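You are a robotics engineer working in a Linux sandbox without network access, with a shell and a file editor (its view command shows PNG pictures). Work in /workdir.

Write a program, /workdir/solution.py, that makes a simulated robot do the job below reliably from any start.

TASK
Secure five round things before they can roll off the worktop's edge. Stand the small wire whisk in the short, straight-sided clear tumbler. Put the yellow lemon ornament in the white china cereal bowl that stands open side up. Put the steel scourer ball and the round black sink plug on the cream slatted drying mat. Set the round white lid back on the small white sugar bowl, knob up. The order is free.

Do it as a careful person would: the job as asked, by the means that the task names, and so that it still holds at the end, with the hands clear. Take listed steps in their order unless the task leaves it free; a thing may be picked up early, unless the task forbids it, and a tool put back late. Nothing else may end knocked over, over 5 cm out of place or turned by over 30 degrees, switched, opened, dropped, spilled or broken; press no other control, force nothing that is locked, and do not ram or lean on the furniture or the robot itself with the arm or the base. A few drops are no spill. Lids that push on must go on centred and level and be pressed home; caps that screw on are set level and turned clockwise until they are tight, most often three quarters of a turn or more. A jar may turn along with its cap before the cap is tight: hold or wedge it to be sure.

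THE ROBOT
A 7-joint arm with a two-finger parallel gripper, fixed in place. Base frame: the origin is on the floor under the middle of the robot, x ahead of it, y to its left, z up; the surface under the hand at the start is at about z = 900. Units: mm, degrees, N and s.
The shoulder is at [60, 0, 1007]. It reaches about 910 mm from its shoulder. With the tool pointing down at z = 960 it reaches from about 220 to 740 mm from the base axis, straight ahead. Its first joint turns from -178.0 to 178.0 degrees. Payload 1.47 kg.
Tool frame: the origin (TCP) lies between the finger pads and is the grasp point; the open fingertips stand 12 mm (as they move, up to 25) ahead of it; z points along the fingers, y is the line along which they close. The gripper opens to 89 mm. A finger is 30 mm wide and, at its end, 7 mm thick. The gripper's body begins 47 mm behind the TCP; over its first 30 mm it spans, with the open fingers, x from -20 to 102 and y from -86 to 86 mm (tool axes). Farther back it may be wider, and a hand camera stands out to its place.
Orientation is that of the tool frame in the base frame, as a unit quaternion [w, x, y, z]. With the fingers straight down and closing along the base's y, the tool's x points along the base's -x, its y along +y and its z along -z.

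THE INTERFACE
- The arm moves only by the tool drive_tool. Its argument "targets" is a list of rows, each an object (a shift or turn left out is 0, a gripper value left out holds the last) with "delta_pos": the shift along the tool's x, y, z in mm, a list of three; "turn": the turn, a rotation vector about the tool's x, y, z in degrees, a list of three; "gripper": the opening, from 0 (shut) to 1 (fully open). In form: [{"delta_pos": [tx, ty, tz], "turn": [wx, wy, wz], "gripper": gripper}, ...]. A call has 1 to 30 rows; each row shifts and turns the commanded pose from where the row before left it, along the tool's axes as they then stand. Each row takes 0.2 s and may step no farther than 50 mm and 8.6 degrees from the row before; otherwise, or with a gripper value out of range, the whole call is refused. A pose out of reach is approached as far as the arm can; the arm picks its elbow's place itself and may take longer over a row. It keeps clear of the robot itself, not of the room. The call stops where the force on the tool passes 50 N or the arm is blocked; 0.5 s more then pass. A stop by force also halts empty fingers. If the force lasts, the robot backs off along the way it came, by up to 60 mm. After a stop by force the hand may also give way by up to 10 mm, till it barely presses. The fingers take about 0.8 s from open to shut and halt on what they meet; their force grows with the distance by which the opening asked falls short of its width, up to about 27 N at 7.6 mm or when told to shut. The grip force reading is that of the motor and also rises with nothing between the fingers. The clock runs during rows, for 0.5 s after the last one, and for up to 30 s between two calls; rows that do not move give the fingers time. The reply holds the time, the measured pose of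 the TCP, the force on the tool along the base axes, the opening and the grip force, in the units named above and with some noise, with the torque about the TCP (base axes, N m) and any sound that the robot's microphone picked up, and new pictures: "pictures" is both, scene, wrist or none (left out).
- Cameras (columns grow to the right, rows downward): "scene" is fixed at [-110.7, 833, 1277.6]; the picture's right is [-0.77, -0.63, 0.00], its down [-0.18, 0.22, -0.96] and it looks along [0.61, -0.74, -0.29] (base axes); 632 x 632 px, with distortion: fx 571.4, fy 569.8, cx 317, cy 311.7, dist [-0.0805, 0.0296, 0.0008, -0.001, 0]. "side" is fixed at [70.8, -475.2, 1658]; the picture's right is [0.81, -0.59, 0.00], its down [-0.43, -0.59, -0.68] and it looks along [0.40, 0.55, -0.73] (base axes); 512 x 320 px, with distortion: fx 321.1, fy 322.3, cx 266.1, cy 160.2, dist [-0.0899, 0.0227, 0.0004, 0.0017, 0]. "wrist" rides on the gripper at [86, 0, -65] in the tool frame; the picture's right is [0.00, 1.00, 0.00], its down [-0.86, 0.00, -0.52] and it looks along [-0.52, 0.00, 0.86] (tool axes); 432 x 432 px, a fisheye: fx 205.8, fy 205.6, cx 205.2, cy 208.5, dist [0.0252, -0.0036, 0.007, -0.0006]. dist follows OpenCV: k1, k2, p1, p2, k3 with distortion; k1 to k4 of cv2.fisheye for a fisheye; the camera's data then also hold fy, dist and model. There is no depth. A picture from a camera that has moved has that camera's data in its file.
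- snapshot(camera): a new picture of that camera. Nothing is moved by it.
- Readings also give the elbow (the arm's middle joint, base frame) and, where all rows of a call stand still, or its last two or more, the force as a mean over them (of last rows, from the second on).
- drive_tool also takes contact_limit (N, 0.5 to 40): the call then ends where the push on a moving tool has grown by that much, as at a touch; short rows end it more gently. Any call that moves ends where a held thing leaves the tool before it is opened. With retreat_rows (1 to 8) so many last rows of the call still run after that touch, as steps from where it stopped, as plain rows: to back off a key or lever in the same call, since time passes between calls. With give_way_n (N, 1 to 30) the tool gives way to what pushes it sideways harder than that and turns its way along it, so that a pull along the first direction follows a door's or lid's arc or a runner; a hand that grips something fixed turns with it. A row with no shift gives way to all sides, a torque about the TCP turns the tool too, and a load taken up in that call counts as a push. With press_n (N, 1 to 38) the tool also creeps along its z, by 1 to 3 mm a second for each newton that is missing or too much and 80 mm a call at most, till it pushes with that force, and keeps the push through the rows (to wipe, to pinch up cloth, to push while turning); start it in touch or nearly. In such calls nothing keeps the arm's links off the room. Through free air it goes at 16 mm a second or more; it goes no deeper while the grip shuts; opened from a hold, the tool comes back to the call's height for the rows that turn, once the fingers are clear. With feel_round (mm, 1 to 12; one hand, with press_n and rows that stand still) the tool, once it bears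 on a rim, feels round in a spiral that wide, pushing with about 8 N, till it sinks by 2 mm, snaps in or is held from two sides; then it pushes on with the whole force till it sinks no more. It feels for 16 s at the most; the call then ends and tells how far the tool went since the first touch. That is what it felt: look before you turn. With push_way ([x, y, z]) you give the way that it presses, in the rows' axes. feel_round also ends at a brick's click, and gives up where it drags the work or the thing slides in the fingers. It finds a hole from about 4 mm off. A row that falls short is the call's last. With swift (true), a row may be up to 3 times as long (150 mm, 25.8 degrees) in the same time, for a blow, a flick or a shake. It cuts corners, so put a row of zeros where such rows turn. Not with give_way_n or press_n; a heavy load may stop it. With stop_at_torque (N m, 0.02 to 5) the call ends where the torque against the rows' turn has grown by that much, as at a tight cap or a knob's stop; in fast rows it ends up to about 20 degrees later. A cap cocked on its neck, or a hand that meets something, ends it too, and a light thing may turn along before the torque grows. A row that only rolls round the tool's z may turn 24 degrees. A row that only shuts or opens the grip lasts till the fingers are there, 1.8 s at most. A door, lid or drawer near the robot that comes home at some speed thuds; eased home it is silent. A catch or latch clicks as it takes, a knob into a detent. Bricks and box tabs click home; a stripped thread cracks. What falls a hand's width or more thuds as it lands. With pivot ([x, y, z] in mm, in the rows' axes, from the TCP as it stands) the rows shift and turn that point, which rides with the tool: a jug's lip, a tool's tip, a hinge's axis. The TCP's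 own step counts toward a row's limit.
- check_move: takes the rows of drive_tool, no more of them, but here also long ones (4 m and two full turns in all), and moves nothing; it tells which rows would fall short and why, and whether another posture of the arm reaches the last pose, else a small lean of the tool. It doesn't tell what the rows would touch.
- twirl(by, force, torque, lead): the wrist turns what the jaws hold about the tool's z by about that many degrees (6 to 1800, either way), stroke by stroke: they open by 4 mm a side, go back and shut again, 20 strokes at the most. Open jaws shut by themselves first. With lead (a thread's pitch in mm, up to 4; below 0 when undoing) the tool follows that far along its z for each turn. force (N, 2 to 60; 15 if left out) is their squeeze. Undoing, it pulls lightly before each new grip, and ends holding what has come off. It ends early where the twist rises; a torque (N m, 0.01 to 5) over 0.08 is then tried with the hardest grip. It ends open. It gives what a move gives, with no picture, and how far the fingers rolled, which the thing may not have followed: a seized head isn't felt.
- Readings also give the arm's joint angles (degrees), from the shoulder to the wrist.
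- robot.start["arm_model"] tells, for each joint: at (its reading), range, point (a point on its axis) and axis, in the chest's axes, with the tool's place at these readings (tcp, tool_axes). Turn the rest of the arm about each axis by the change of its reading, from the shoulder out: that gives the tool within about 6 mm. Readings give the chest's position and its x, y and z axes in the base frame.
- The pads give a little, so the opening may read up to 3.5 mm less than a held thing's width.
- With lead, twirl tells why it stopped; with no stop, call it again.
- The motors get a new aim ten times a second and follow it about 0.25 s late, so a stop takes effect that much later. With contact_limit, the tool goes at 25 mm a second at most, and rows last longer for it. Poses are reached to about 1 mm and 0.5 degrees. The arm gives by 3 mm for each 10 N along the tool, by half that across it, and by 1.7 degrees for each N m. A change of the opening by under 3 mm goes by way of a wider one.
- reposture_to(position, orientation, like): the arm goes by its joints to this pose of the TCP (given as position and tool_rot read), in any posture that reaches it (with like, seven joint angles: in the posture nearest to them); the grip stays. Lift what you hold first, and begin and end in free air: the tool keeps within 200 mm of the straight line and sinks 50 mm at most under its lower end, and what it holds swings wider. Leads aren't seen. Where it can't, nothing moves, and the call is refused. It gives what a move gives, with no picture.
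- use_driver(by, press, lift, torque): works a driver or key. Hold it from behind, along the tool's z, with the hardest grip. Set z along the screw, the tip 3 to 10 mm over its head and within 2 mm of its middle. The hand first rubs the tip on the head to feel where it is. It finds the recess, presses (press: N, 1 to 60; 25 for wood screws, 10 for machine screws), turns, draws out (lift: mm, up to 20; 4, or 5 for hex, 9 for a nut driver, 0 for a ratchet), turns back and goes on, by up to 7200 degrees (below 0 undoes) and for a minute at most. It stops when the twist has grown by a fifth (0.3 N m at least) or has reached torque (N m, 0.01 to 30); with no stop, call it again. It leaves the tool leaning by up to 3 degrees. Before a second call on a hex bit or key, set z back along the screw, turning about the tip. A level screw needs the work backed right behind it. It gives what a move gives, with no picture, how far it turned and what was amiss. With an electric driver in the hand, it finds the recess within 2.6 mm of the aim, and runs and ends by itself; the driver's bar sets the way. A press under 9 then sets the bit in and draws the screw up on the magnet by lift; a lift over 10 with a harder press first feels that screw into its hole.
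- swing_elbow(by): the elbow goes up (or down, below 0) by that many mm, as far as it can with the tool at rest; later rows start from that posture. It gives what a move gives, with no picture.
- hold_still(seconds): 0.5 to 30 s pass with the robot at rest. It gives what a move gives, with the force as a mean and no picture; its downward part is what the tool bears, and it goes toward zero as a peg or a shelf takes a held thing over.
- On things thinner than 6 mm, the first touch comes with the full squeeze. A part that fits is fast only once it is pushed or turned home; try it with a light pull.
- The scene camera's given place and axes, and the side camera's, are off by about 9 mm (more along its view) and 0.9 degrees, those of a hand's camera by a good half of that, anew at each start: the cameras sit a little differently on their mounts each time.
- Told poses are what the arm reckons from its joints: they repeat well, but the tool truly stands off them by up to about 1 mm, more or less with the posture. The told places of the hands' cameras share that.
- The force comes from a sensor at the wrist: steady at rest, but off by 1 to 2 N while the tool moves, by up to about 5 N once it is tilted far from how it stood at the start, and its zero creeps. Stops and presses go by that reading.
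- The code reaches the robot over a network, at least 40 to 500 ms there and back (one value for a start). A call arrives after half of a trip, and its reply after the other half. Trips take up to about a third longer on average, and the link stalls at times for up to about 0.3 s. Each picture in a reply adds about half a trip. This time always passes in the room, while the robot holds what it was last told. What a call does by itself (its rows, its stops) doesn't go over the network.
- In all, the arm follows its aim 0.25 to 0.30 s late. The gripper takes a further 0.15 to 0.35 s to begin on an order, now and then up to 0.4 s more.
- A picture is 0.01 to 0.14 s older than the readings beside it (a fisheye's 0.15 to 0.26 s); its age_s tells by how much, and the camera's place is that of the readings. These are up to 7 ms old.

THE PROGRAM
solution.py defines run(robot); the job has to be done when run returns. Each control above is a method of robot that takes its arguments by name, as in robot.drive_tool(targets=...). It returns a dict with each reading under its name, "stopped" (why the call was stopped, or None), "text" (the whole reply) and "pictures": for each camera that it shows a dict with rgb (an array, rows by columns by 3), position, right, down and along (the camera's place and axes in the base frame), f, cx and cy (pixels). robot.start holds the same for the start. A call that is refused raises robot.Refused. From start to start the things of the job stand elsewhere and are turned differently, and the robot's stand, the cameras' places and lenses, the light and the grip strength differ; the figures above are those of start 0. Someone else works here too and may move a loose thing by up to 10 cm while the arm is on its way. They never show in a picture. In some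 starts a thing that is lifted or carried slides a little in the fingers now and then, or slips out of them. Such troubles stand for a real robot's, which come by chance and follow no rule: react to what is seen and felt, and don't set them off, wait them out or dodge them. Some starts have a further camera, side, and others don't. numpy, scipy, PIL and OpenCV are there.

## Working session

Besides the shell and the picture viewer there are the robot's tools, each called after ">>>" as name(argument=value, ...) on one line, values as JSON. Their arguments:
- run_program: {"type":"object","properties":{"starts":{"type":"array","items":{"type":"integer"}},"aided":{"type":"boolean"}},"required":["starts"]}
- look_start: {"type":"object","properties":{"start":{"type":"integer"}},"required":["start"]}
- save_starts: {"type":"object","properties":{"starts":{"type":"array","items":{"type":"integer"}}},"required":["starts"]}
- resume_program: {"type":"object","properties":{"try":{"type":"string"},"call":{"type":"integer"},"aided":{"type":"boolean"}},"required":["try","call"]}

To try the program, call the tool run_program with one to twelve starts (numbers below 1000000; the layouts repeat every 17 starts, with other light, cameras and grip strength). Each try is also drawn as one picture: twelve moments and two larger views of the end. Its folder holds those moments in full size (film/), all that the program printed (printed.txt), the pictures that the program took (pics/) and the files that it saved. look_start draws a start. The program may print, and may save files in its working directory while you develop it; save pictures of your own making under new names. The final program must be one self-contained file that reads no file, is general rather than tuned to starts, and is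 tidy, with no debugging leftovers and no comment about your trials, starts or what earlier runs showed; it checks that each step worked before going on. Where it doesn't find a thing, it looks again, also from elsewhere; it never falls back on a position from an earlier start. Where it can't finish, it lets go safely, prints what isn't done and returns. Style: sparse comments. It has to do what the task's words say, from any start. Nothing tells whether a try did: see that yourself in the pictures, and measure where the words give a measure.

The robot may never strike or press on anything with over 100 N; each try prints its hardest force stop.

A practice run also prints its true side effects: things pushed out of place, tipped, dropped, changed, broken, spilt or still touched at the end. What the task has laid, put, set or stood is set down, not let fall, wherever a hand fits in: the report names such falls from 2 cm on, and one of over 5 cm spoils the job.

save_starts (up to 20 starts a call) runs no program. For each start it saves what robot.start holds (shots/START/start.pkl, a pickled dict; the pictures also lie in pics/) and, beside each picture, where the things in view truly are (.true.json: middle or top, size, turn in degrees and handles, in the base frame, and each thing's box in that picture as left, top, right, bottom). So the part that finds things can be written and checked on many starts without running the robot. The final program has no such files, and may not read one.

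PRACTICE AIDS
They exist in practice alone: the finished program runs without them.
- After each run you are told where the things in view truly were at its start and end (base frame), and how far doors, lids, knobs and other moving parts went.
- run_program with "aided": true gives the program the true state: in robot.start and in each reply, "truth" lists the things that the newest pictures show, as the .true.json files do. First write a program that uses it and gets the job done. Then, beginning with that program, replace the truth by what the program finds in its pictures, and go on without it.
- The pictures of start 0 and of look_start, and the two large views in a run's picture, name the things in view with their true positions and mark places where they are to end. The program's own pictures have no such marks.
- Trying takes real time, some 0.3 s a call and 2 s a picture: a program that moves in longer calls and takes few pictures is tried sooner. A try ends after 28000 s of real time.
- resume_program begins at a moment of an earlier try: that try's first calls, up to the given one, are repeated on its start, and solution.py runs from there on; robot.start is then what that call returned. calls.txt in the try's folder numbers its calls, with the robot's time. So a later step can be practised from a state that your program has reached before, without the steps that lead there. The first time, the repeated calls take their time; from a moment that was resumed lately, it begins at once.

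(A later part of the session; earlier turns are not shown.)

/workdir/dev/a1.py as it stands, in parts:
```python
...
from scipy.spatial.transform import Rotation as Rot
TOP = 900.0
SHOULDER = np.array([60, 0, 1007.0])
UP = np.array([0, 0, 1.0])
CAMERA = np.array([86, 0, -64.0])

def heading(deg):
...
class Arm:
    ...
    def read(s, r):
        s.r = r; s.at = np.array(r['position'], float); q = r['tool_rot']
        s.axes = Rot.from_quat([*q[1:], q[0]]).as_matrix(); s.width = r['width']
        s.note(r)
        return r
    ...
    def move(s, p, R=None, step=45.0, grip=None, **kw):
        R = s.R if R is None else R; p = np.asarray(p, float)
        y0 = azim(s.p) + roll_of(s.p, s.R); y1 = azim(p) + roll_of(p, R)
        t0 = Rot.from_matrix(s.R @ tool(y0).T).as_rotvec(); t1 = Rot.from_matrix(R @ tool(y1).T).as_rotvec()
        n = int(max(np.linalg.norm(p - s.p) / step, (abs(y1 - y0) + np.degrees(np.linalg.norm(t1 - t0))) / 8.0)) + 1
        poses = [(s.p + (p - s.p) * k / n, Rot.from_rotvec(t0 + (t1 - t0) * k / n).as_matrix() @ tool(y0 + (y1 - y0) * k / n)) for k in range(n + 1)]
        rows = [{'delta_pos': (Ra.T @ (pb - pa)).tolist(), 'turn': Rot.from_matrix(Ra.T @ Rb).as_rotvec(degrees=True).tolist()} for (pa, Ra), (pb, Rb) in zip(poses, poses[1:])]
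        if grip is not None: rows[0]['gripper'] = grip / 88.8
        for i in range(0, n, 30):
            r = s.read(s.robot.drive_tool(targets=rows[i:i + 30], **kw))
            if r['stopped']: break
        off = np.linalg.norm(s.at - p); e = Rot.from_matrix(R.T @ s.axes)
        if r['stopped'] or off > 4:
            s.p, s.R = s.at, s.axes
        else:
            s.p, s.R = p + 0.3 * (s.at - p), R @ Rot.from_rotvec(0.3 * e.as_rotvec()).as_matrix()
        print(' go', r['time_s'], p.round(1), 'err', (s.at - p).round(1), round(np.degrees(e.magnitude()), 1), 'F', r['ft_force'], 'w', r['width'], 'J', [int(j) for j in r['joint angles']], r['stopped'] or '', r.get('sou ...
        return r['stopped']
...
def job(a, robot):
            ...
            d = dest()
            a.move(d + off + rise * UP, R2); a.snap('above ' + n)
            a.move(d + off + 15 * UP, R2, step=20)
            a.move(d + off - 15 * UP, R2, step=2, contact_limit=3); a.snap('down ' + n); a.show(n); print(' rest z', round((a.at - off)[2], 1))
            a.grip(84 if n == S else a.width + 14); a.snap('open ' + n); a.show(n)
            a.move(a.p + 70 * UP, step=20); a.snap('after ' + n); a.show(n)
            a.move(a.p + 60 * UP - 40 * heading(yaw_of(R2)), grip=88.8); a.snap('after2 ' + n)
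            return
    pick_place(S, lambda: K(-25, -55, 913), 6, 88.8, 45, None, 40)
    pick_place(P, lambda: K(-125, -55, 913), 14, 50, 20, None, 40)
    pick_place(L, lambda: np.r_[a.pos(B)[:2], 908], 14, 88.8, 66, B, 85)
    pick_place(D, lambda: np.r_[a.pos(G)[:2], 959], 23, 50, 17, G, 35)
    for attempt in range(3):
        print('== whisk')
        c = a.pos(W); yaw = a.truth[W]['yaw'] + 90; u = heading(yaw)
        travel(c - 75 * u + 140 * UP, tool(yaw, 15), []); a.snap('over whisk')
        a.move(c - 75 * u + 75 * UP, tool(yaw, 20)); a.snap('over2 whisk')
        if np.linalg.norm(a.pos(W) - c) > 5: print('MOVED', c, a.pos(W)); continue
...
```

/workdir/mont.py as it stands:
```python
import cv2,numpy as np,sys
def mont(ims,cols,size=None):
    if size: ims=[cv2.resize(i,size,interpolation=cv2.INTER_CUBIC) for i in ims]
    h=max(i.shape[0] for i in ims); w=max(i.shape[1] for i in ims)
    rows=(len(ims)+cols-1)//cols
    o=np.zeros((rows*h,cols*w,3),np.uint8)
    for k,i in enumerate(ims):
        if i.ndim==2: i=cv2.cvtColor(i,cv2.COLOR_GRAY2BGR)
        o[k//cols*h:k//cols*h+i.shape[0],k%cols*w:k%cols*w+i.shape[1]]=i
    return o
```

>>> run_program(starts=[0], aided=true)

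```text
start 0: the program ran to its end; ended at 238 s after 154 calls; force stops 0; side effects: none; picture: runs/005_start0/film.png
truly, at the start (base frame, mm): mini whisk middle [477.0, 307.0, 908.0], turned -87.0 degrees; tumbler middle [628.0, 141.0, 946.0], turned 103.0 degrees; lemon ornament middle [507.0, 188.0, 923.0], turned 91.0 degrees; dirty bowl top [744.0, -55.0, 908.0], turned 88.0 degrees; steel scourer middle [517.0, -15.0, 917.0], turned -2.0 degrees; drying mat top [590.0, 450.0, 914.0], turned -90.0 degrees; sink plug middle [401.0, 12.0, 916.0], turned -64.0 degrees; sugar bowl lid middle [335.0, -253.0, 918.0], turned -73.0 degrees; sugar bowl middle [470.0, -131.0, 932.0], turned -94.0 degrees
truly, at the end (base frame, mm): mini whisk middle [630.0, 166.0, 983.0], turned 177.0 degrees; tumbler middle [628.0, 141.0, 946.0], turned 103.0 degrees; lemon ornament middle [745.0, -54.0, 931.0], turned 63.0 degrees; dirty bowl top [744.0, -55.0, 908.0], turned 88.0 degrees; steel scourer middle [568.0, 394.0, 931.0]; drying mat top [590.0, 450.0, 914.0], turned -90.0 degrees; sink plug middle [464.0, 396.0, 928.0], turned -52.0 degrees; sugar bowl lid middle [470.0, -131.0, 976.0], turned -48.0 degrees; sugar bowl middle [470.0, -131.0, 932.0], turned -94.0 degrees; side plate middle [670.0, -315.0, 910.0], turned -90.0 degrees; mug middle [620.0, -485.0, 947.0], turned -150.0 degrees; mug middle [630.0, -610.0, 947.0], turned 160.0 degrees; cereal bowl middle [744.0, -55.0, 934.0], turned 88.0 degrees
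truly, parts that move: mat slat turns from 0 (shut) to 178 (open) degrees: 1.6 at the start, 1.6 to 1.6 on the way, 1.6 at the end; mat slat turns from 0 (shut) to 178 (open) degrees: 1.6 at the start, 1.6 to 1.6 on the way, 1.6 at the end; mat slat turns from 0 (shut) to 178 (open) degrees: 0.1 at the start, 0 to 0.1 on the way, 0 at the end; pull spout slides from 0 (shut) to 5 (open) mm: -0 at the start, -0 to -0 on the way, -0 at the end; spray bottle trigger turns from 0 (shut) to 20 (open) degrees: -0 at the start, -0 to -0 on the way, -0 at the end; mat slat turns from 0 (shut) to 178 (open) degrees: -0.1 at the start, -0.1 to -0 on the way, 0 at the end; mat slat turns from 0 (shut) to 178 (open) degrees: -0 at the start, -0.1 to -0 on the way, -0 at the end; mat slat turns from 0 (shut) to 178 (open) degrees: -0 at the start, -0 to -0 on the way, -0 at the end
3] w 26.4 J [8, -12, 35, 140, -34, 27, 69]  
 go 195.2 [433.3 304.7 923.7] err [0.7 0.4 6. ] 0.1 F [0.3, -0.5, 1.2] w 26.4 J [5, -9, 37, 141, -42, 24, 76] stopped in row 15: the force on the tool changed by as much as was asked; the commanded pose now lies on the row's line, as far along as the tool got 
 floor [435.7 305.2 901. ]
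 go 196.2 [434.  305.1 930.4] err [ 0.7 -0.9  0.3] 0.1 F [0.5, -0.1, 0.4] w 26.4 J [5, -9, 37, 141, -42, 24, 76]  
 grip 0 5.6 26.2 [0.6, -0.3, 0.4]  
 true mini whisk [477.0, 307.0, 908.0] -87.0 3 [894.0, 922.0] 
 go 200.4 [434.2 304.8 990.5] err [-0.2 -0.2 -0.4] 0.1 F [0.7, -0.2, 0.3] w 5.6 J [12, -16, 32, 138, -27, 31, 62]  
 true mini whisk [477.0, 308.0, 967.0] -87.0 3 [953.0, 981.0] 
 in hand [22.3 -1.  43.4]
 place roll -105 600 54
 go 203.0 [ 434.1  304.8 1130. ] err [-0.  -0.3  0.3] 0.1 F [0.6, -0.2, 0.3] w 5.6 J [16, -21, 26, 120, -15, 52, 47]  
 go 207.4 [ 627.4  161.1 1147.7] err [-0.8 -1.4 -0. ] 0.1 F [1.5, 0.8, -1.9] w 5.6 J [0, 20, 4, 66, 28, 89, 96]  
 true mini whisk [627.0, 164.0, 1100.0] 178.0 62 [1018.0, 1183.0] 
 in hand [20.3 -0.7 43.3]
 go 211.2 [ 627.4  161.1 1052.7] err [-1.1 -0.7  1.2] 0.2 F [1.4, 0.8, -1.5] w 5.6 J [1, 17, 3, 85, 29, 75, 89]  
 true mini whisk [627.0, 164.0, 1006.0] 178.0 62 [924.0, 1089.0] 
 go 214.9 [ 627.4  161.1 1027.7] err [-0.8 -0.4 10.1] 0.1 F [1.4, 0.5, -1.7] w 5.6 J [1, 17, 3, 87, 29, 73, 88] stopped in row 10: the force on the tool changed by as much as was asked; the commanded pose now lies on the row's line, as far along as the tool got 
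 true mini whisk [627.0, 164.0, 991.0] 178.0 61 [909.0, 1073.0] 
 end [627.  126.6 920.5]
 grip 30 30.1 0.2 [1.5, 0.8, -1.3]  
 true mini whisk [630.0, 166.0, 983.0] 177.0 51 [908.0, 1057.0] 
 go 219.9 [ 626.   130.8 1089.8] err [ 0.6 -0.9 -0. ] 0.1 F [1.5, 0.8, -1.7] w 30.1 J [0, 17, 2, 79, 29, 82, 89]  
 true mini whisk [630.0, 166.0, 983.0] 177.0 51 [908.0, 1057.0] 
 go 222.6 [ 626.2  130.5 1150. ] err [-0.8 -0.2  0.7] 0.3 F [1.6, 0.9, -1.5] w 88.3 J [-1, 19, 2, 67, 29, 91, 93]  
 go 226.9 [ 540.7  119.3 1150. ] err [ 0.3 -0.4  0.2] 0.3 F [0.5, -0.4, 0.0] w 88.3 J [4, -11, 8, 106, 2, 65, -2]  
 go 229.2 [ 495.   202.9 1180. ] err [ 0.1 -0.3  0.5] 0.2 F [0.6, 0.4, -0.4] w 88.3 J [9, -14, 13, 102, 4, 70, -2]  
 go 232.9 [ 578.   -45.3 1180. ] err [-0.8  1.   0.3] 0.3 F [-0.1, -0.4, 0.2] w 88.3 J [-3, -6, 0, 95, 0, 70, 0]  
 go 236.8 [ 486.  -298.3 1180. ] err [-0.8 -0.1 -1. ] 0.3 F [-0.4, -0.6, 0.6] w 88.3 J [-17, -5, -16, 94, -2, 71, 1]
```

```bash
cd /workdir; grep -v '^ go.*\]  $' runs/005_start0/printed.txt | sed 's/: the force on the tool changed.*//' | cut -c1-200; cat > sheet.py <<'E'
import sys,pickle,cv2,numpy as np
from mont import mont
def sheet(path,keys,out='v/a.png',cols=5,size=360):
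    S=pickle.load(open(path+'/shots.pkl','rb')); ims=[]
    for i,s in enumerate(S):
        if any(k in s['tag'] for k in keys):
            im=cv2.resize(np.ascontiguousarray(s['pic']['rgb'][...,::-1]),(size,size),interpolation=cv2.INTER_AREA)
            cv2.putText(im,f"{i} {s['tag']}",(2,size-6),0,0.5,(0,255,255),1); ims.append(im)
    cv2.imwrite(out,mont(ims,cols))
if __name__=='__main__': sheet(sys.argv[1],sys.argv[2:])
E
python3 sheet.py runs/005_start0 whisk lid
```

```text
== steel scourer 0
 lean 0 roll 30 455 32
 grip 88.8 88.8 0.1 [0.8, 0.0, -0.3]  
 true steel scourer [517.0, -15.0, 917.0] -2.0 0 [900.0, 935.0] [74.0, 74.0, 35.0]
 grip 42 45.1 9.4 [0.4, 0.3, 2.2]  
 true steel scourer [517.0, -14.0, 916.0] None None None None
 true steel scourer [516.0, -15.0, 972.0] None None None None
 in hand [-0.9  0.3 16.4]
 place roll 120 627 5
 true steel scourer [632.0, 368.0, 968.0] None None None None
 in hand [-1.9  1.1 13.8]
 go 59.7 [564.3 394.3 926.7] err [ 0.8  0.6 14.7] 0.1 F [0.5, -0.1, 1.9] w 44.8 J [36, 36, 2, 70, -1, 73, -119] stopped in row 11
 true steel scourer [567.0, 394.0, 930.0] None None None None
 rest z 912.6
 grip 84 84.0 0.0 [0.3, 0.1, -0.1]  
 true steel scourer [568.0, 394.0, 931.0] None None None None
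 true steel scourer [568.0, 394.0, 931.0] None None None None
== sink plug 0
 lean 0 roll 0 376 49
 grip 88.8 88.8 0.0 [0.5, 0.1, -0.1]  
 true sink plug [401.0, 12.0, 916.0] -64.0 0 [900.0, 932.0] 
 grip 0 21.1 26.9 [0.4, -0.1, 0.4]  
 true sink plug [401.0, 13.0, 916.0] -64.0 0 [900.0, 932.0] 
 true sink plug [400.0, 13.0, 976.0] -64.0 0 [960.0, 992.0] 
 in hand [-0.7 -0.6 22.7]
 place roll -30 565 43
 true sink plug [397.0, 379.0, 969.0] -52.0 1 [953.0, 986.0] 
 in hand [-0.7 -0.9 22.9]
 go 99.0 [465.3 395.4 936.6] err [-0.4  0.1 15. ] 0.2 F [0.1, 0.2, 0.5] w 21.1 J [34, 19, 11, 94, -4, 66, 32] stopped in row 10
 true sink plug [464.0, 396.0, 929.0] -52.0 0 [913.0, 945.0] 
 rest z 913.0
 grip 35.1 34.7 0.1 [0.2, 0.3, 0.0]  
 true sink plug [464.0, 396.0, 928.0] -52.0 1 [911.0, 945.0] 
 true sink plug [464.0, 396.0, 928.0] -52.0 1 [911.0, 945.0] 
== lemon ornament 0
 lean 16 roll 0 408 27
 grip 88.8 88.8 0.0 [0.2, 0.2, -0.4]  
 true lemon ornament [507.0, 188.0, 923.0] 91.0 0 [900.0, 946.0] 
 grip 0 68.8 26.1 [0.3, 0.3, -0.2]  
 true lemon ornament [507.0, 188.0, 923.0] 91.0 1 [900.0, 947.0] 
 true lemon ornament [506.0, 188.0, 983.0] 91.0 1 [959.0, 1007.0] 
 in hand [ 1.5 -0.3 10. ]
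 place roll 0 591 66
 true lemon ornament [674.0, -48.0, 1017.0] 63.0 1 [993.0, 1040.0] 
 in hand [ 1.4 -1.   9.6]
 go 137.0 [739.8 -54.6 925.5] err [ 0.5  0.6 14.9] 0.2 F [0.1, -0.1, 0.8] w 68.8 J [5, 32, -13, 83, 9, 49, -5] stopped in row 11
 true lemon ornament [744.0, -54.0, 931.0] 64.0 1 [908.0, 955.0] 
 rest z 907.9
 grip 82.8 82.9 0.1 [0.4, -0.7, 0.4]  
 true lemon ornament [745.0, -54.0, 931.0] 63.0 0 [908.0, 954.0] 
 true lemon ornament [745.0, -54.0, 931.0] 63.0 0 [908.0, 954.0] 
== sugar bowl lid 0
 lean 0 roll 0 405 75
 grip 88.8 88.8 0.1 [0.3, -0.3, 0.0]  
 true sugar bowl lid [335.0, -253.0, 918.0] -73.0 0 [900.0, 936.0] 
 grip 0 20.0 26.8 [0.0, -0.2, 0.2]  
 true sugar bowl lid [335.0, -253.0, 918.0] -73.0 0 [900.0, 936.0] 
 true sugar bowl lid [335.0, -252.0, 978.0] -73.0 0 [960.0, 996.0] 
 in hand [-0.1 -0.8 29.7]
 place roll 0 489 142
 true sugar bowl lid [403.0, -109.0, 1012.0] -48.0 0 [994.0, 1031.0] 
 in hand [-0.8 -0.8 29.8]
 go 172.9 [ 469.9 -131.2  991.7] err [ 0.  -0.3 14. ] 0.3 F [0.6, 0.4, 0.2] w 20.0 J [2, -9, -18, 120, -3, 68, 2] stopped in row 10
 true sugar bowl lid [470.0, -131.0, 976.0] -48.0 0 [958.0, 994.0] 
 rest z 958.0
 grip 34.0 33.6 0.0 [0.2, 0.1, 0.0]  
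 true sugar bowl lid [470.0, -131.0, 976.0] -48.0 0 [958.0, 994.0] 
 true sugar bowl lid [470.0, -131.0, 976.0] -48.0 0 [958.0, 994.0] 
== whisk
 go 195.2 [433.3 304.7 923.7] err [0.7 0.4 6. ] 0.1 F [0.3, -0.5, 1.2] w 26.4 J [5, -9, 37, 141, -42, 24, 76] stopped in row 15
 floor [435.7 305.2 901. ]
 grip 0 5.6 26.2 [0.6, -0.3, 0.4]  
 true mini whisk [477.0, 307.0, 908.0] -87.0 3 [894.0, 922.0] 
 true mini whisk [477.0, 308.0, 967.0] -87.0 3 [953.0, 981.0] 
 in hand [22.3 -1.  43.4]
 place roll -105 600 54
 true mini whisk [627.0, 164.0, 1100.0] 178.0 62 [1018.0, 1183.0] 
 in hand [20.3 -0.7 43.3]
 true mini whisk [627.0, 164.0, 1006.0] 178.0 62 [924.0, 1089.0] 
 go 214.9 [ 627.4  161.1 1027.7] err [-0.8 -0.4 10.1] 0.1 F [1.4, 0.5, -1.7] w 5.6 J [1, 17, 3, 87, 29, 73, 88] stopped in row 10
 true mini whisk [627.0, 164.0, 991.0] 178.0 61 [909.0, 1073.0] 
 end [627.  126.6 920.5]
 grip 30 30.1 0.2 [1.5, 0.8, -1.3]  
 true mini whisk [630.0, 166.0, 983.0] 177.0 51 [908.0, 1057.0] 
 true mini whisk [630.0, 166.0, 983.0] 177.0 51 [908.0, 1057.0] 
```

View /workdir/v/a.png

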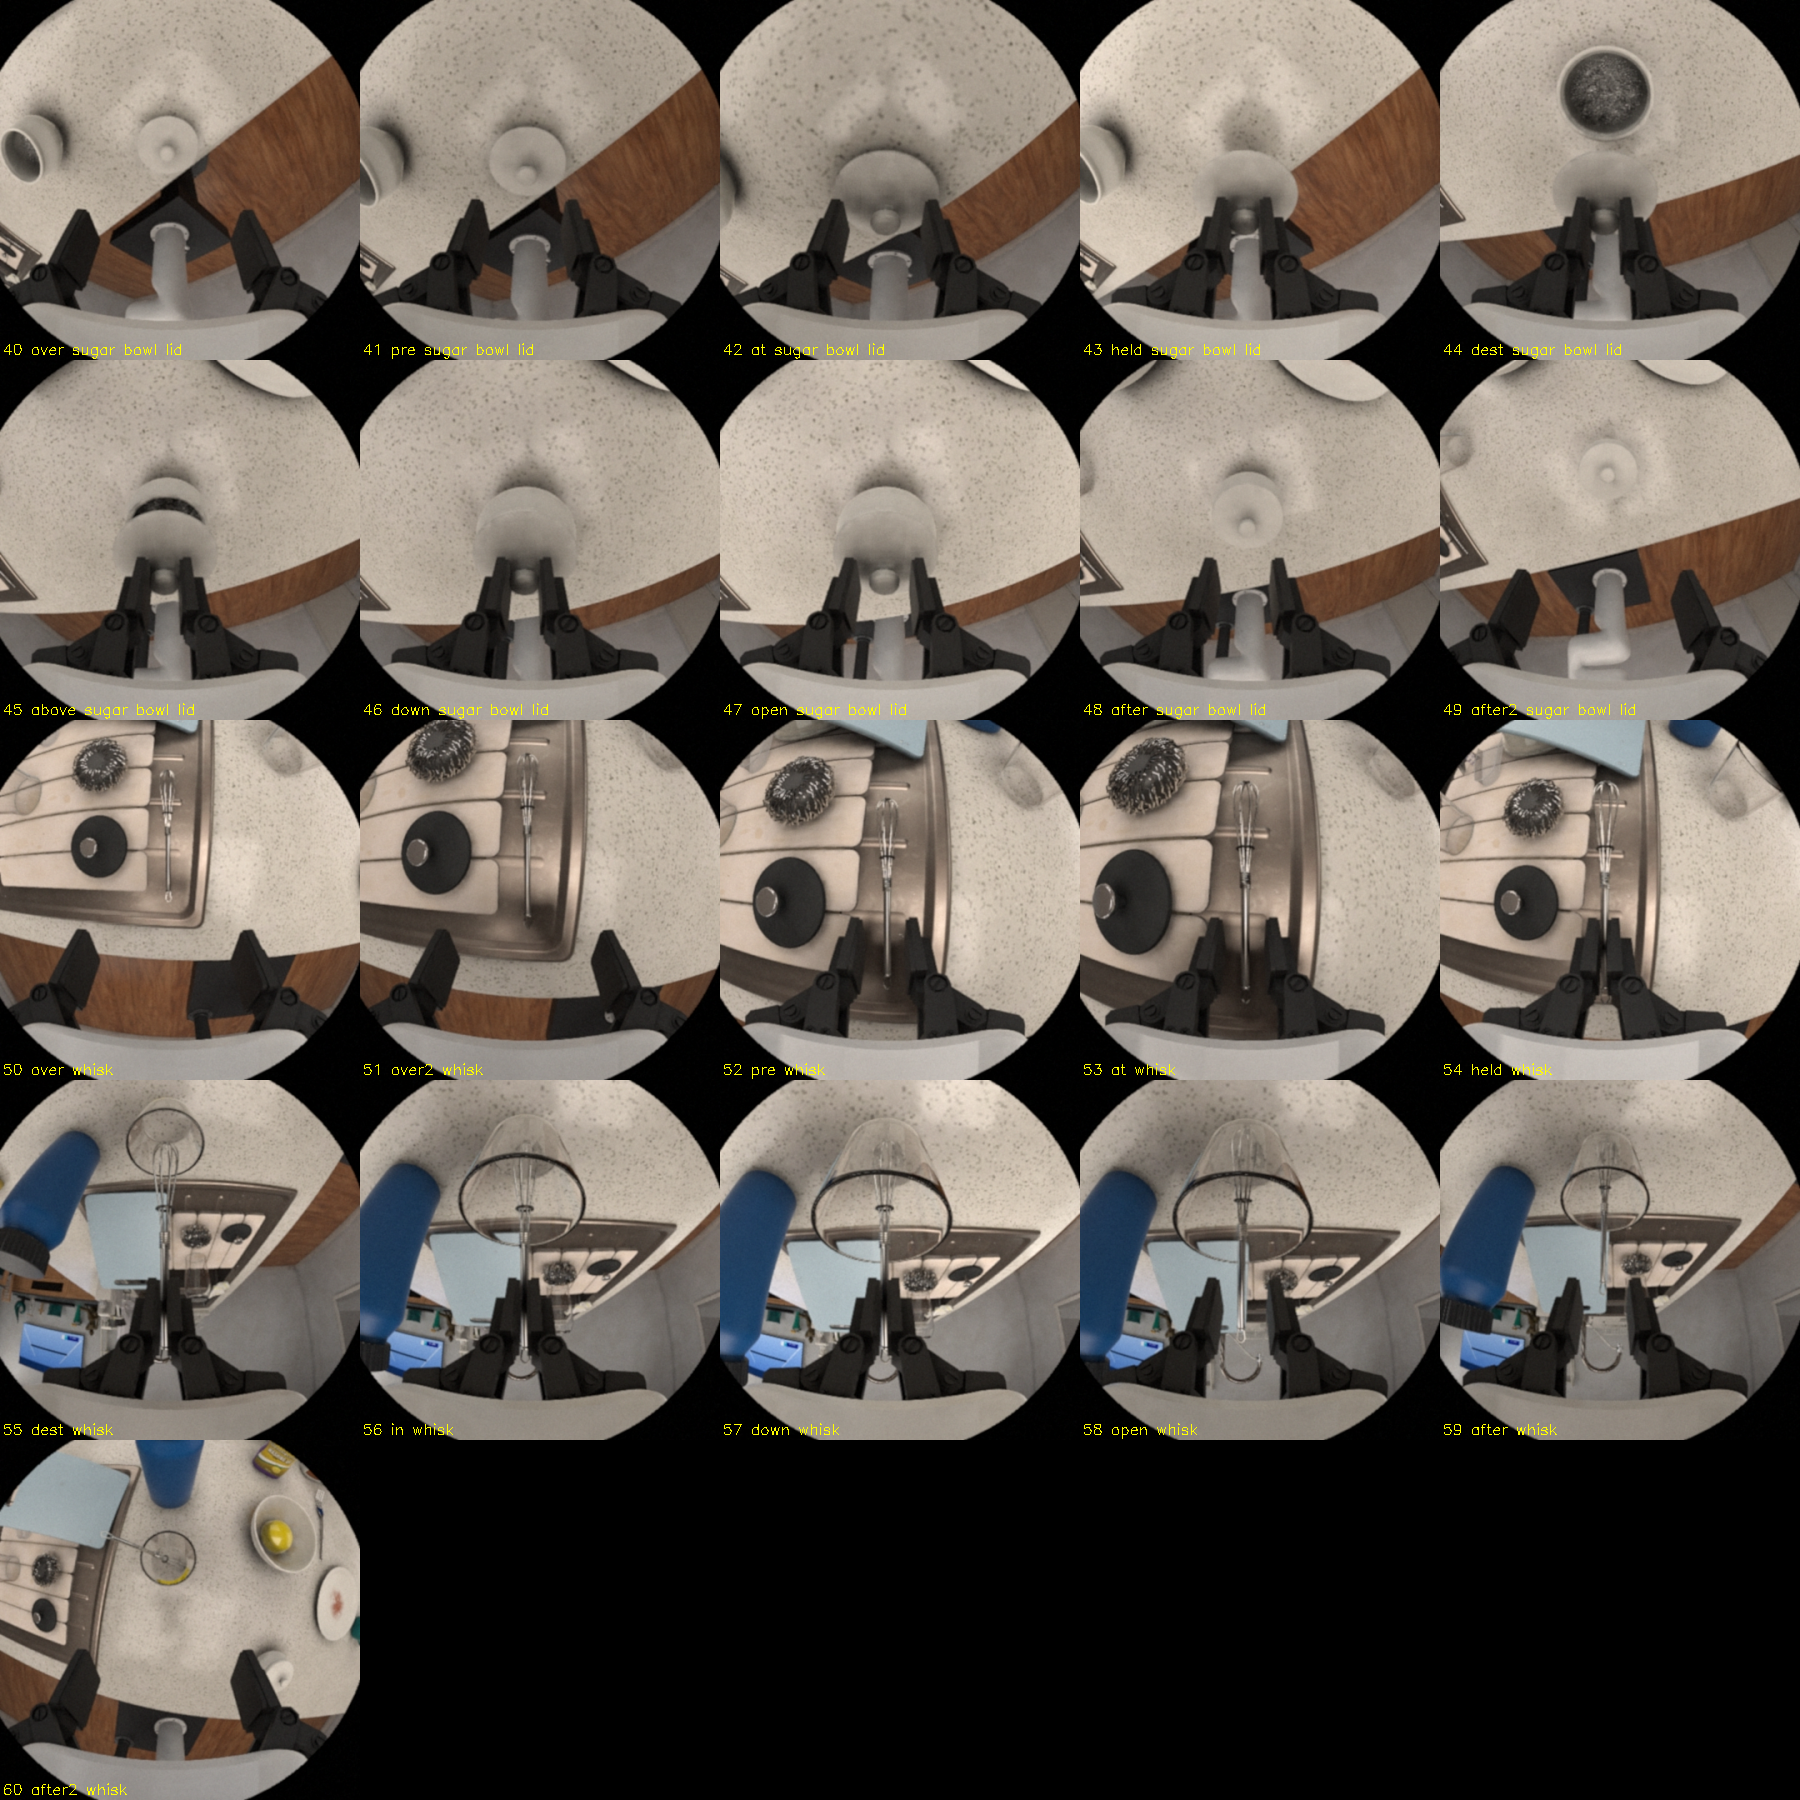

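View /workdir/runs/005_start0/film.png

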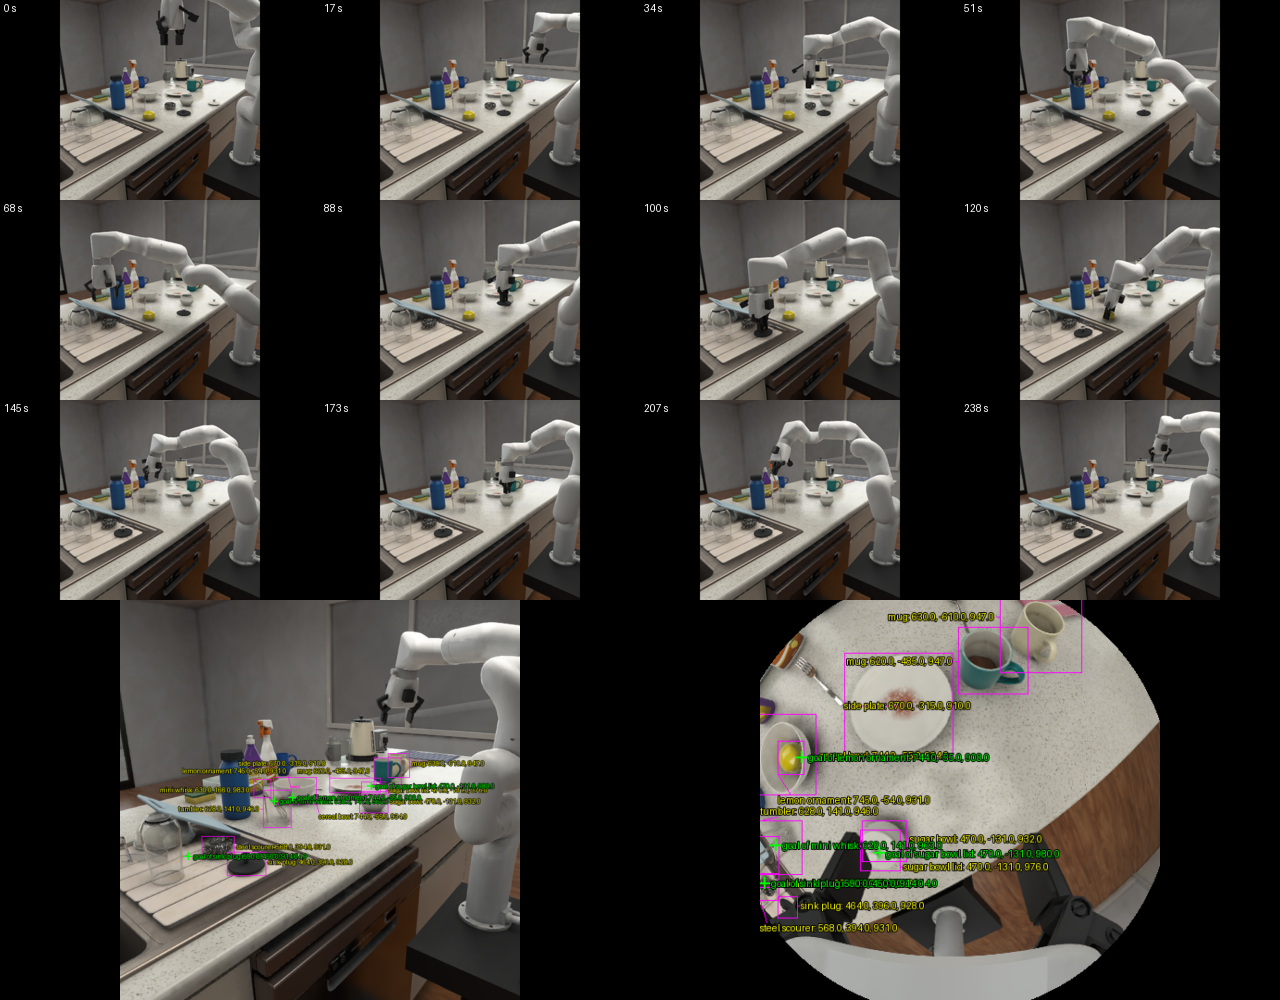

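```bash
cd /workdir; python3 - <<'E'
s=open('dev/a1.py').read()
s=s.replace("TOP = 900.0\n","TOP = 900.0\nLOG = open('log.txt', 'w')\n_print = print\ndef print(*a): _print(*a, file=LOG, flush=True)\n",1)
s=s.replace("K(-25, -55, 913), 6","K(-122, -65, 913), 6").replace("K(-125, -55, 913), 14","K(-30, -55, 913), 14")
s=s.replace("r.get('sound', '')","[l for l in r['text'].split('\\n') if 'sound' in l or 'hear' in l] or ''")
open('dev/a1.py','w').write(s)
E
cp dev/a1.py solution.py
```

```text
(no output)
```

>>> run_program(starts=[1,2,3,4,5,6,7,8], aided=true)

```text
start 1: the program ran to its end; ended at 222 s after 160 calls; force stops 0; side effects: none; picture: runs/006_start1/film.png
truly, at the start (base frame, mm): mini whisk middle [297.0, 520.0, 908.0], turned -42.0 degrees; tumbler middle [667.0, 308.0, 946.0], turned 150.0 degrees; lemon ornament middle [281.0, 341.0, 923.0], turned -64.0 degrees; dirty bowl top [688.0, 514.0, 908.0], turned -56.0 degrees; steel scourer middle [386.0, 231.0, 917.0], turned -54.0 degrees; drying mat top [275.0, 700.0, 914.0], turned -45.0 degrees; sink plug middle [510.0, 328.0, 916.0], turned 13.0 degrees; sugar bowl lid middle [473.0, 135.0, 918.0], turned -85.0 degrees; sugar bowl middle [672.0, 37.0, 932.0], turned 163.0 degrees; mat slat middle [147.0, 605.0, 907.0], turned to 1.6 degrees (shut 0.0, open 178.0); mat slat middle [185.0, 644.0, 907.0], turned to 1.6 degrees (shut 0.0, open 178.0); tulip glass middle [193.0, 732.0, 980.0], turned -45.0 degrees; mat slat middle [224.0, 683.0, 908.0], turned to 0.1 degrees (shut 0.0, open 178.0)
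truly, at the end (base frame, mm): mini whisk middle [685.0, 326.0, 982.0], turned 143.0 degrees; tumbler middle [667.0, 308.0, 946.0], turned 150.0 degrees; lemon ornament middle [688.0, 514.0, 931.0], turned -82.0 degrees; dirty bowl top [688.0, 513.0, 908.0], turned -57.0 degrees; steel scourer middle [235.0, 567.0, 930.0]; drying mat top [275.0, 700.0, 914.0], turned -45.0 degrees; sink plug middle [293.0, 641.0, 929.0], turned 92.0 degrees; sugar bowl lid middle [672.0, 36.0, 976.0], turned -100.0 degrees; sugar bowl middle [672.0, 37.0, 932.0], turned 163.0 degrees; side plate middle [873.0, 216.0, 910.0], turned -45.0 degrees
truly, parts that move: mat slat turns from 0 (shut) to 178 (open) degrees: 1.6 at the start, 1.6 to 1.6 on the way, 1.6 at the end; mat slat turns from 0 (shut) to 178 (open) degrees: 1.6 at the start, 1.6 to 1.6 on the way, 1.6 at the end; mat slat turns from 0 (shut) to 178 (open) degrees: 0.1 at the start, 0 to 0.1 on the way, 0 at the end; mat slat turns from 0 (shut) to 178 (open) degrees: 1.6 at the start, 1.6 to 1.6 on the way, 1.6 at the end; pull spout slides from 0 (shut) to 5 (open) mm: -0 at the start, -0 to -0 on the way, -0 at the end; start button slides from 0 (shut) to 2 (open) mm: -0 at the start, -0 to -0 on the way, -0 at the end; mat slat turns from 0 (shut) to 178 (open) degrees: -0.1 at the start, -0.1 to -0 on the way, -0 at the end; spray bottle trigger turns from 0 (shut) to 20 (open) degrees: -0 at the start, -0 to -0 on the way, -0 at the end

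start 2: the program ran to its end; ended at 215 s after 154 calls; force stops 0; side effects: none; picture: runs/006_start2/film.png
truly, at the start (base frame, mm): mini whisk middle [261.0, 484.0, 908.0], turned -42.0 degrees; tumbler middle [422.0, 473.0, 946.0], turned 57.0 degrees; lemon ornament middle [199.0, 313.0, 923.0], turned 135.0 degrees; dirty bowl top [617.0, 404.0, 908.0], turned -43.0 degrees; steel scourer middle [375.0, 233.0, 917.0], turned -45.0 degrees; drying mat top [240.0, 665.0, 914.0], turned -45.0 degrees; sink plug middle [463.0, 182.0, 916.0], turned 39.0 degrees; sugar bowl lid middle [663.0, 102.0, 918.0], turned 6.0 degrees; sugar bowl middle [518.0, 33.0, 932.0], turned 101.0 degrees
truly, at the end (base frame, mm): mini whisk middle [404.0, 491.0, 982.0], turned -138.0 degrees; tumbler middle [422.0, 473.0, 946.0], turned 57.0 degrees; lemon ornament middle [615.0, 406.0, 931.0], turned 105.0 degrees; dirty bowl top [616.0, 405.0, 908.0], turned -43.0 degrees; steel scourer middle [199.0, 534.0, 930.0]; drying mat top [240.0, 665.0, 914.0], turned -45.0 degrees; sink plug middle [257.0, 606.0, 929.0], turned 131.0 degrees; sugar bowl lid middle [518.0, 33.0, 976.0], turned 0.0 degrees; sugar bowl middle [518.0, 33.0, 932.0], turned 101.0 degrees; side plate middle [838.0, 181.0, 910.0], turned -45.0 degrees; cereal bowl middle [616.0, 405.0, 934.0], turned -43.0 degrees; mug middle [923.0, 25.0, 947.0], turned -105.0 degrees
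truly, parts that move: mat slat turns from 0 (shut) to 178 (open) degrees: 1.6 at the start, 1.6 to 1.6 on the way, 1.6 at the end; mat slat turns from 0 (shut) to 178 (open) degrees: 1.6 at the start, 1.6 to 1.6 on the way, 1.6 at the end; mat slat turns from 0 (shut) to 178 (open) degrees: 0.1 at the start, 0 to 0.1 on the way, 0 at the end; mat slat turns from 0 (shut) to 178 (open) degrees: -0.1 at the start, -0.1 to -0 on the way, -0 at the end; pull spout slides from 0 (shut) to 5 (open) mm: -0 at the start, -0 to -0 on the way, -0 at the end; mat slat turns from 0 (shut) to 178 (open) degrees: 0.1 at the start, 0 to 0.1 on the way, 0 at the end; start button slides from 0 (shut) to 2 (open) mm: -0 at the start, -0 to -0 on the way, -0 at the end; power button slides from 0 (shut) to 2 (open) mm: -0 at the start, -0 to -0 on the way, -0 at the end

start 3: the program ran to its end; ended at 215 s after 154 calls; force stops 0; side effects: none; picture: runs/006_start3/film.png
truly, at the start (base frame, mm): mini whisk middle [484.0, -191.0, 908.0], turned -132.0 degrees; tumbler middle [506.0, -435.0, 946.0], turned -36.0 degrees; lemon ornament middle [380.0, -264.0, 923.0], turned -172.0 degrees; dirty bowl top [400.0, -598.0, 908.0], turned 47.0 degrees; steel scourer middle [203.0, -315.0, 917.0], turned -168.0 degrees; drying mat top [665.0, -170.0, 914.0], turned -135.0 degrees; sink plug middle [295.0, -394.0, 916.0], turned -114.0 degrees; sugar bowl lid middle [207.0, -508.0, 918.0], turned 3.0 degrees; sugar bowl middle [50.0, -653.0, 932.0], turned -28.0 degrees; bottle cap middle [605.0, -498.0, 1096.0], turned -135.0 degrees
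truly, at the end (base frame, mm): mini whisk middle [530.0, -428.0, 982.0], turned 106.0 degrees; tumbler middle [506.0, -435.0, 946.0], turned -36.0 degrees; lemon ornament middle [402.0, -598.0, 931.0], turned 166.0 degrees; dirty bowl top [400.0, -598.0, 908.0], turned 47.0 degrees; steel scourer middle [533.0, -127.0, 930.0]; drying mat top [665.0, -170.0, 914.0], turned -135.0 degrees; sink plug middle [606.0, -185.0, 929.0], turned -29.0 degrees; sugar bowl lid middle [50.0, -653.0, 976.0], turned -15.0 degrees; sugar bowl middle [50.0, -653.0, 932.0], turned -28.0 degrees; cereal bowl middle [400.0, -598.0, 934.0], turned 47.0 degrees; side plate middle [180.0, -767.0, 910.0], turned -135.0 degrees; mug middle [25.0, -852.0, 947.0], turned 165.0 degrees
truly, parts that move: mat slat turns from 0 (shut) to 178 (open) degrees: 1.6 at the start, 1.6 to 1.6 on the way, 1.6 at the end; mat slat turns from 0 (shut) to 178 (open) degrees: 1.6 at the start, 1.6 to 1.6 on the way, 1.6 at the end; mat slat turns from 0 (shut) to 178 (open) degrees: 0.1 at the start, 0 to 0.1 on the way, 0 at the end; mat slat turns from 0 (shut) to 178 (open) degrees: -0.1 at the start, -0.1 to -0 on the way, -0 at the end; pull spout slides from 0 (shut) to 5 (open) mm: -0 at the start, -0 to -0 on the way, -0 at the end; spray bottle trigger turns from 0 (shut) to 20 (open) degrees: -0 at the start, -0 to -0 on the way, -0 at the end; mat slat turns from 0 (shut) to 178 (open) degrees: -0.1 at the start, -0.1 to 1.6 on the way, 1.6 at the end; mat slat turns from 0 (shut) to 178 (open) degrees: -0.1 at the start, -0.1 to -0.1 on the way, -0.1 at the end

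start 4: the program ran to its end; ended at 248 s after 154 calls; force stops 0; side effects: none; picture: runs/006_start4/film.png
truly, at the start (base frame, mm): mini whisk middle [261.0, 555.0, 908.0], turned -42.0 degrees; tumbler middle [457.0, 592.0, 946.0], turned -142.0 degrees; lemon ornament middle [306.0, 417.0, 923.0], turned 135.0 degrees; dirty bowl top [668.0, 472.0, 908.0], turned -173.0 degrees; steel scourer middle [363.0, 297.0, 917.0], turned -36.0 degrees; drying mat top [240.0, 735.0, 914.0], turned -45.0 degrees; sink plug middle [523.0, 137.0, 916.0], turned -24.0 degrees; sugar bowl lid middle [736.0, 62.0, 918.0], turned 133.0 degrees; sugar bowl middle [519.0, 341.0, 932.0], turned 124.0 degrees
truly, at the end (base frame, mm): mini whisk middle [476.0, 609.0, 982.0], turned 134.0 degrees; tumbler middle [457.0, 592.0, 946.0], turned -142.0 degrees; lemon ornament middle [668.0, 472.0, 931.0], turned 114.0 degrees; dirty bowl top [668.0, 471.0, 908.0], turned -173.0 degrees; steel scourer middle [200.0, 603.0, 930.0]; drying mat top [240.0, 735.0, 914.0], turned -45.0 degrees; sink plug middle [258.0, 676.0, 929.0], turned 79.0 degrees; sugar bowl lid middle [520.0, 340.0, 976.0], turned 165.0 degrees; sugar bowl middle [519.0, 341.0, 932.0], turned 124.0 degrees; side plate middle [838.0, 251.0, 910.0], turned -45.0 degrees; mug middle [923.0, 96.0, 947.0], turned -105.0 degrees
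truly, parts that move: mat slat turns from 0 (shut) to 178 (open) degrees: 1.6 at the start, 1.6 to 1.6 on the way, 1.6 at the end; mat slat turns from 0 (shut) to 178 (open) degrees: 1.6 at the start, 1.6 to 1.6 on the way, 1.6 at the end; mat slat turns from 0 (shut) to 178 (open) degrees: 0.1 at the start, 0 to 0.1 on the way, 0 at the end; pull spout slides from 0 (shut) to 5 (open) mm: -0 at the start, -0 to -0 on the way, -0 at the end; mat slat turns from 0 (shut) to 178 (open) degrees: 1.6 at the start, -0 to 1.6 on the way, 0 at the end; mat slat turns from 0 (shut) to 178 (open) degrees: -0.1 at the start, -0.1 to -0 on the way, -0 at the end; spray bottle trigger turns from 0 (shut) to 20 (open) degrees: -0 at the start, -0 to -0 on the way, -0 at the end; mat slat turns from 0 (shut) to 178 (open) degrees: -0 at the start, -0 to -0 on the way, -0 at the end

start 5: the program ran to its end; ended at 234 s after 154 calls; force stops 0; side effects: none; picture: runs/006_start5/film.png
truly, at the start (base frame, mm): mini whisk middle [477.0, 307.0, 908.0], turned -87.0 degrees; tumbler middle [587.0, 184.0, 946.0], turned -76.0 degrees; lemon ornament middle [450.0, 157.0, 923.0], turned -27.0 degrees; dirty bowl top [770.0, -37.0, 908.0], turned 78.0 degrees; steel scourer middle [493.0, -27.0, 917.0], turned 169.0 degrees; drying mat top [590.0, 450.0, 914.0], turned -90.0 degrees; sink plug middle [388.0, -115.0, 916.0], turned 79.0 degrees; sugar bowl lid middle [378.0, -323.0, 918.0], turned 8.0 degrees; sugar bowl middle [507.0, -157.0, 932.0], turned -170.0 degrees; mat slat middle [432.0, 474.0, 907.0], turned to 1.6 degrees (shut 0.0, open 178.0); bottle cap middle [780.0, 176.0, 1096.0], turned -90.0 degrees
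truly, at the end (base frame, mm): mini whisk middle [581.0, 208.0, 982.0], turned -165.0 degrees; tumbler middle [587.0, 184.0, 946.0], turned -76.0 degrees; lemon ornament middle [770.0, -34.0, 931.0], turned -81.0 degrees; dirty bowl top [770.0, -36.0, 908.0], turned 78.0 degrees; steel scourer middle [467.0, 384.0, 930.0]; drying mat top [590.0, 450.0, 914.0], turned -90.0 degrees; sink plug middle [560.0, 396.0, 929.0], turned 166.0 degrees; sugar bowl lid middle [508.0, -156.0, 976.0], turned 34.0 degrees; sugar bowl middle [507.0, -157.0, 932.0], turned -170.0 degrees; side plate middle [670.0, -315.0, 910.0], turned -90.0 degrees; mug middle [620.0, -485.0, 947.0], turned -150.0 degrees; mug middle [630.0, -610.0, 947.0], turned 160.0 degrees
truly, parts that move: mat slat turns from 0 (shut) to 178 (open) degrees: 1.6 at the start, -0.1 to 1.6 on the way, 0 at the end; mat slat turns from 0 (shut) to 178 (open) degrees: 1.6 at the start, 1.6 to 1.6 on the way, 1.6 at the end; mat slat turns from 0 (shut) to 178 (open) degrees: 1.6 at the start, 1.6 to 1.6 on the way, 1.6 at the end; mat slat turns from 0 (shut) to 178 (open) degrees: 0.1 at the start, 0 to 0.1 on the way, 0 at the end; pull spout slides from 0 (shut) to 5 (open) mm: -0 at the start, -0 to -0 on the way, -0 at the end; spray bottle trigger turns from 0 (shut) to 20 (open) degrees: -0 at the start, -0 to -0 on the way, -0 at the end; cutlery drawer slides from 0 (shut) to 420 (open) mm: 0 at the start, 0 to 0 on the way, 0 at the end; mat slat turns from 0 (shut) to 178 (open) degrees: -0.1 at the start, -0.1 to -0 on the way, -0 at the end

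start 6: the program ran to its end; ended at 265 s after 160 calls; force stops 0; side effects: none; picture: runs/006_start6/film.png
truly, at the start (base frame, mm): mini whisk middle [477.0, 207.0, 908.0], turned -87.0 degrees; tumbler middle [630.0, 93.0, 946.0], turned 102.0 degrees; lemon ornament middle [486.0, 35.0, 923.0], turned 36.0 degrees; dirty bowl top [756.0, -72.0, 908.0], turned -103.0 degrees; steel scourer middle [380.0, -50.0, 917.0], turned -90.0 degrees; drying mat top [590.0, 350.0, 914.0], turned -90.0 degrees; sink plug middle [393.0, -239.0, 916.0], turned 173.0 degrees; sugar bowl lid middle [466.0, -380.0, 918.0], turned 27.0 degrees; sugar bowl middle [503.0, -145.0, 932.0], turned -99.0 degrees
truly, at the end (base frame, mm): mini whisk middle [636.0, 118.0, 982.0], turned 171.0 degrees; tumbler middle [630.0, 93.0, 946.0], turned 102.0 degrees; lemon ornament middle [756.0, -72.0, 931.0], turned 26.0 degrees; dirty bowl top [756.0, -72.0, 908.0], turned -103.0 degrees; steel scourer middle [468.0, 285.0, 930.0]; drying mat top [590.0, 350.0, 914.0], turned -90.0 degrees; sink plug middle [561.0, 295.0, 929.0], turned -76.0 degrees; sugar bowl lid middle [503.0, -145.0, 976.0], turned 52.0 degrees; sugar bowl middle [503.0, -145.0, 932.0], turned -99.0 degrees; side plate middle [670.0, -415.0, 910.0], turned -90.0 degrees; mug middle [620.0, -585.0, 947.0], turned -150.0 degrees; cereal bowl middle [756.0, -72.0, 934.0], turned -103.0 degrees
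truly, parts that move: mat slat turns from 0 (shut) to 178 (open) degrees: 1.6 at the start, 1.6 to 1.6 on the way, 1.6 at the end; mat slat turns from 0 (shut) to 178 (open) degrees: 1.6 at the start, 1.6 to 1.6 on the way, 1.6 at the end; mat slat turns from 0 (shut) to 178 (open) degrees: 0.1 at the start, 0 to 0.1 on the way, 0 at the end; mat slat turns from 0 (shut) to 178 (open) degrees: -0.1 at the start, -0.1 to -0 on the way, -0 at the end; pull spout slides from 0 (shut) to 5 (open) mm: -0 at the start, -0 to -0 on the way, -0 at the end; spray bottle trigger turns from 0 (shut) to 20 (open) degrees: -0 at the start, -0 to -0 on the way, -0 at the end; mat slat turns from 0 (shut) to 178 (open) degrees: -0.1 at the start, -0.1 to -0 on the way, 0 at the end; start button slides from 0 (shut) to 2 (open) mm: -0 at the start, -0 to -0 on the way, -0 at the end

start 7: the program ran to its end; ended at 243 s after 155 calls; force stops 0; side effects: none; picture: runs/006_start7/film.png
truly, at the start (base frame, mm): mini whisk middle [477.0, 207.0, 908.0], turned -87.0 degrees; tumbler middle [508.0, -100.0, 946.0], turned -139.0 degrees; lemon ornament middle [421.0, 91.0, 923.0], turned -38.0 degrees; dirty bowl top [698.0, -98.0, 908.0], turned -176.0 degrees; steel scourer middle [361.0, -43.0, 917.0], turned -2.0 degrees; drying mat top [590.0, 350.0, 914.0], turned -90.0 degrees; sink plug middle [354.0, -227.0, 916.0], turned -144.0 degrees; sugar bowl lid middle [409.0, -383.0, 918.0], turned -71.0 degrees; sugar bowl middle [546.0, -215.0, 932.0], turned -91.0 degrees
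truly, at the end (base frame, mm): mini whisk middle [487.0, -85.0, 982.0], turned -127.0 degrees; tumbler middle [508.0, -100.0, 946.0], turned -139.0 degrees; lemon ornament middle [698.0, -97.0, 931.0], turned -60.0 degrees; dirty bowl top [698.0, -98.0, 908.0], turned -176.0 degrees; steel scourer middle [468.0, 285.0, 930.0]; drying mat top [590.0, 350.0, 914.0], turned -90.0 degrees; sink plug middle [560.0, 297.0, 929.0], turned -31.0 degrees; sugar bowl lid middle [546.0, -215.0, 976.0], turned -48.0 degrees; sugar bowl middle [546.0, -215.0, 932.0], turned -91.0 degrees; side plate middle [670.0, -415.0, 910.0], turned -90.0 degrees; cereal bowl middle [698.0, -98.0, 934.0], turned -176.0 degrees; mug middle [620.0, -585.0, 947.0], turned -150.0 degrees
truly, parts that move: mat slat turns from 0 (shut) to 178 (open) degrees: 1.6 at the start, 1.6 to 1.6 on the way, 1.6 at the end; mat slat turns from 0 (shut) to 178 (open) degrees: 1.6 at the start, 1.6 to 1.6 on the way, 1.6 at the end; mat slat turns from 0 (shut) to 178 (open) degrees: 0.1 at the start, 0 to 0.1 on the way, 0 at the end; mat slat turns from 0 (shut) to 178 (open) degrees: -0.1 at the start, -0.1 to -0 on the way, -0 at the end; pull spout slides from 0 (shut) to 5 (open) mm: -0 at the start, -0 to -0 on the way, -0 at the end; spray bottle trigger turns from 0 (shut) to 20 (open) degrees: -0 at the start, -0 to -0 on the way, -0 at the end; mat slat turns from 0 (shut) to 178 (open) degrees: -0.1 at the start, -0.1 to 1.6 on the way, 1.6 at the end

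start 8: the program ran to its end; ended at 298 s after 153 calls; force stops 0; side effects: none; picture: runs/006_start8/film.png
truly, at the start (base frame, mm): mini whisk middle [368.0, 519.0, 908.0], turned -42.0 degrees; tumbler middle [543.0, 348.0, 946.0], turned 26.0 degrees; lemon ornament middle [581.0, 485.0, 923.0], turned 57.0 degrees; dirty bowl top [752.0, 412.0, 908.0], turned 33.0 degrees; steel scourer middle [465.0, 257.0, 917.0], turned 65.0 degrees; drying mat top [346.0, 700.0, 914.0], turned -45.0 degrees; sink plug middle [629.0, 40.0, 916.0], turned 52.0 degrees; sugar bowl lid middle [828.0, 42.0, 918.0], turned 70.0 degrees; sugar bowl middle [727.0, 206.0, 932.0], turned -141.0 degrees
truly, at the end (base frame, mm): mini whisk middle [538.0, 373.0, 983.0], turned -159.0 degrees; tumbler middle [543.0, 348.0, 946.0], turned 26.0 degrees; lemon ornament middle [756.0, 414.0, 931.0], turned 105.0 degrees; dirty bowl top [752.0, 412.0, 908.0], turned 33.0 degrees; steel scourer middle [305.0, 568.0, 930.0]; drying mat top [346.0, 700.0, 914.0], turned -45.0 degrees; sink plug middle [365.0, 641.0, 929.0], turned 174.0 degrees; sugar bowl lid middle [728.0, 206.0, 980.0], turned 83.0 degrees; sugar bowl middle [727.0, 206.0, 932.0], turned -141.0 degrees; cereal bowl middle [752.0, 412.0, 934.0], turned 33.0 degrees
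truly, parts that move: mat slat turns from 0 (shut) to 178 (open) degrees: 1.6 at the start, 1.6 to 1.6 on the way, 1.6 at the end; mat slat turns from 0 (shut) to 178 (open) degrees: 1.6 at the start, 1.6 to 1.6 on the way, 1.6 at the end; mat slat turns from 0 (shut) to 178 (open) degrees: 0.1 at the start, 0 to 0.1 on the way, 0 at the end; mat slat turns from 0 (shut) to 178 (open) degrees: 1.6 at the start, 1.6 to 1.6 on the way, 1.6 at the end; mat slat turns from 0 (shut) to 178 (open) degrees: -0.1 at the start, -0.1 to -0 on the way, -0 at the end; pull spout slides from 0 (shut) to 5 (open) mm: -0 at the start, -0 to -0 on the way, -0 at the end
```

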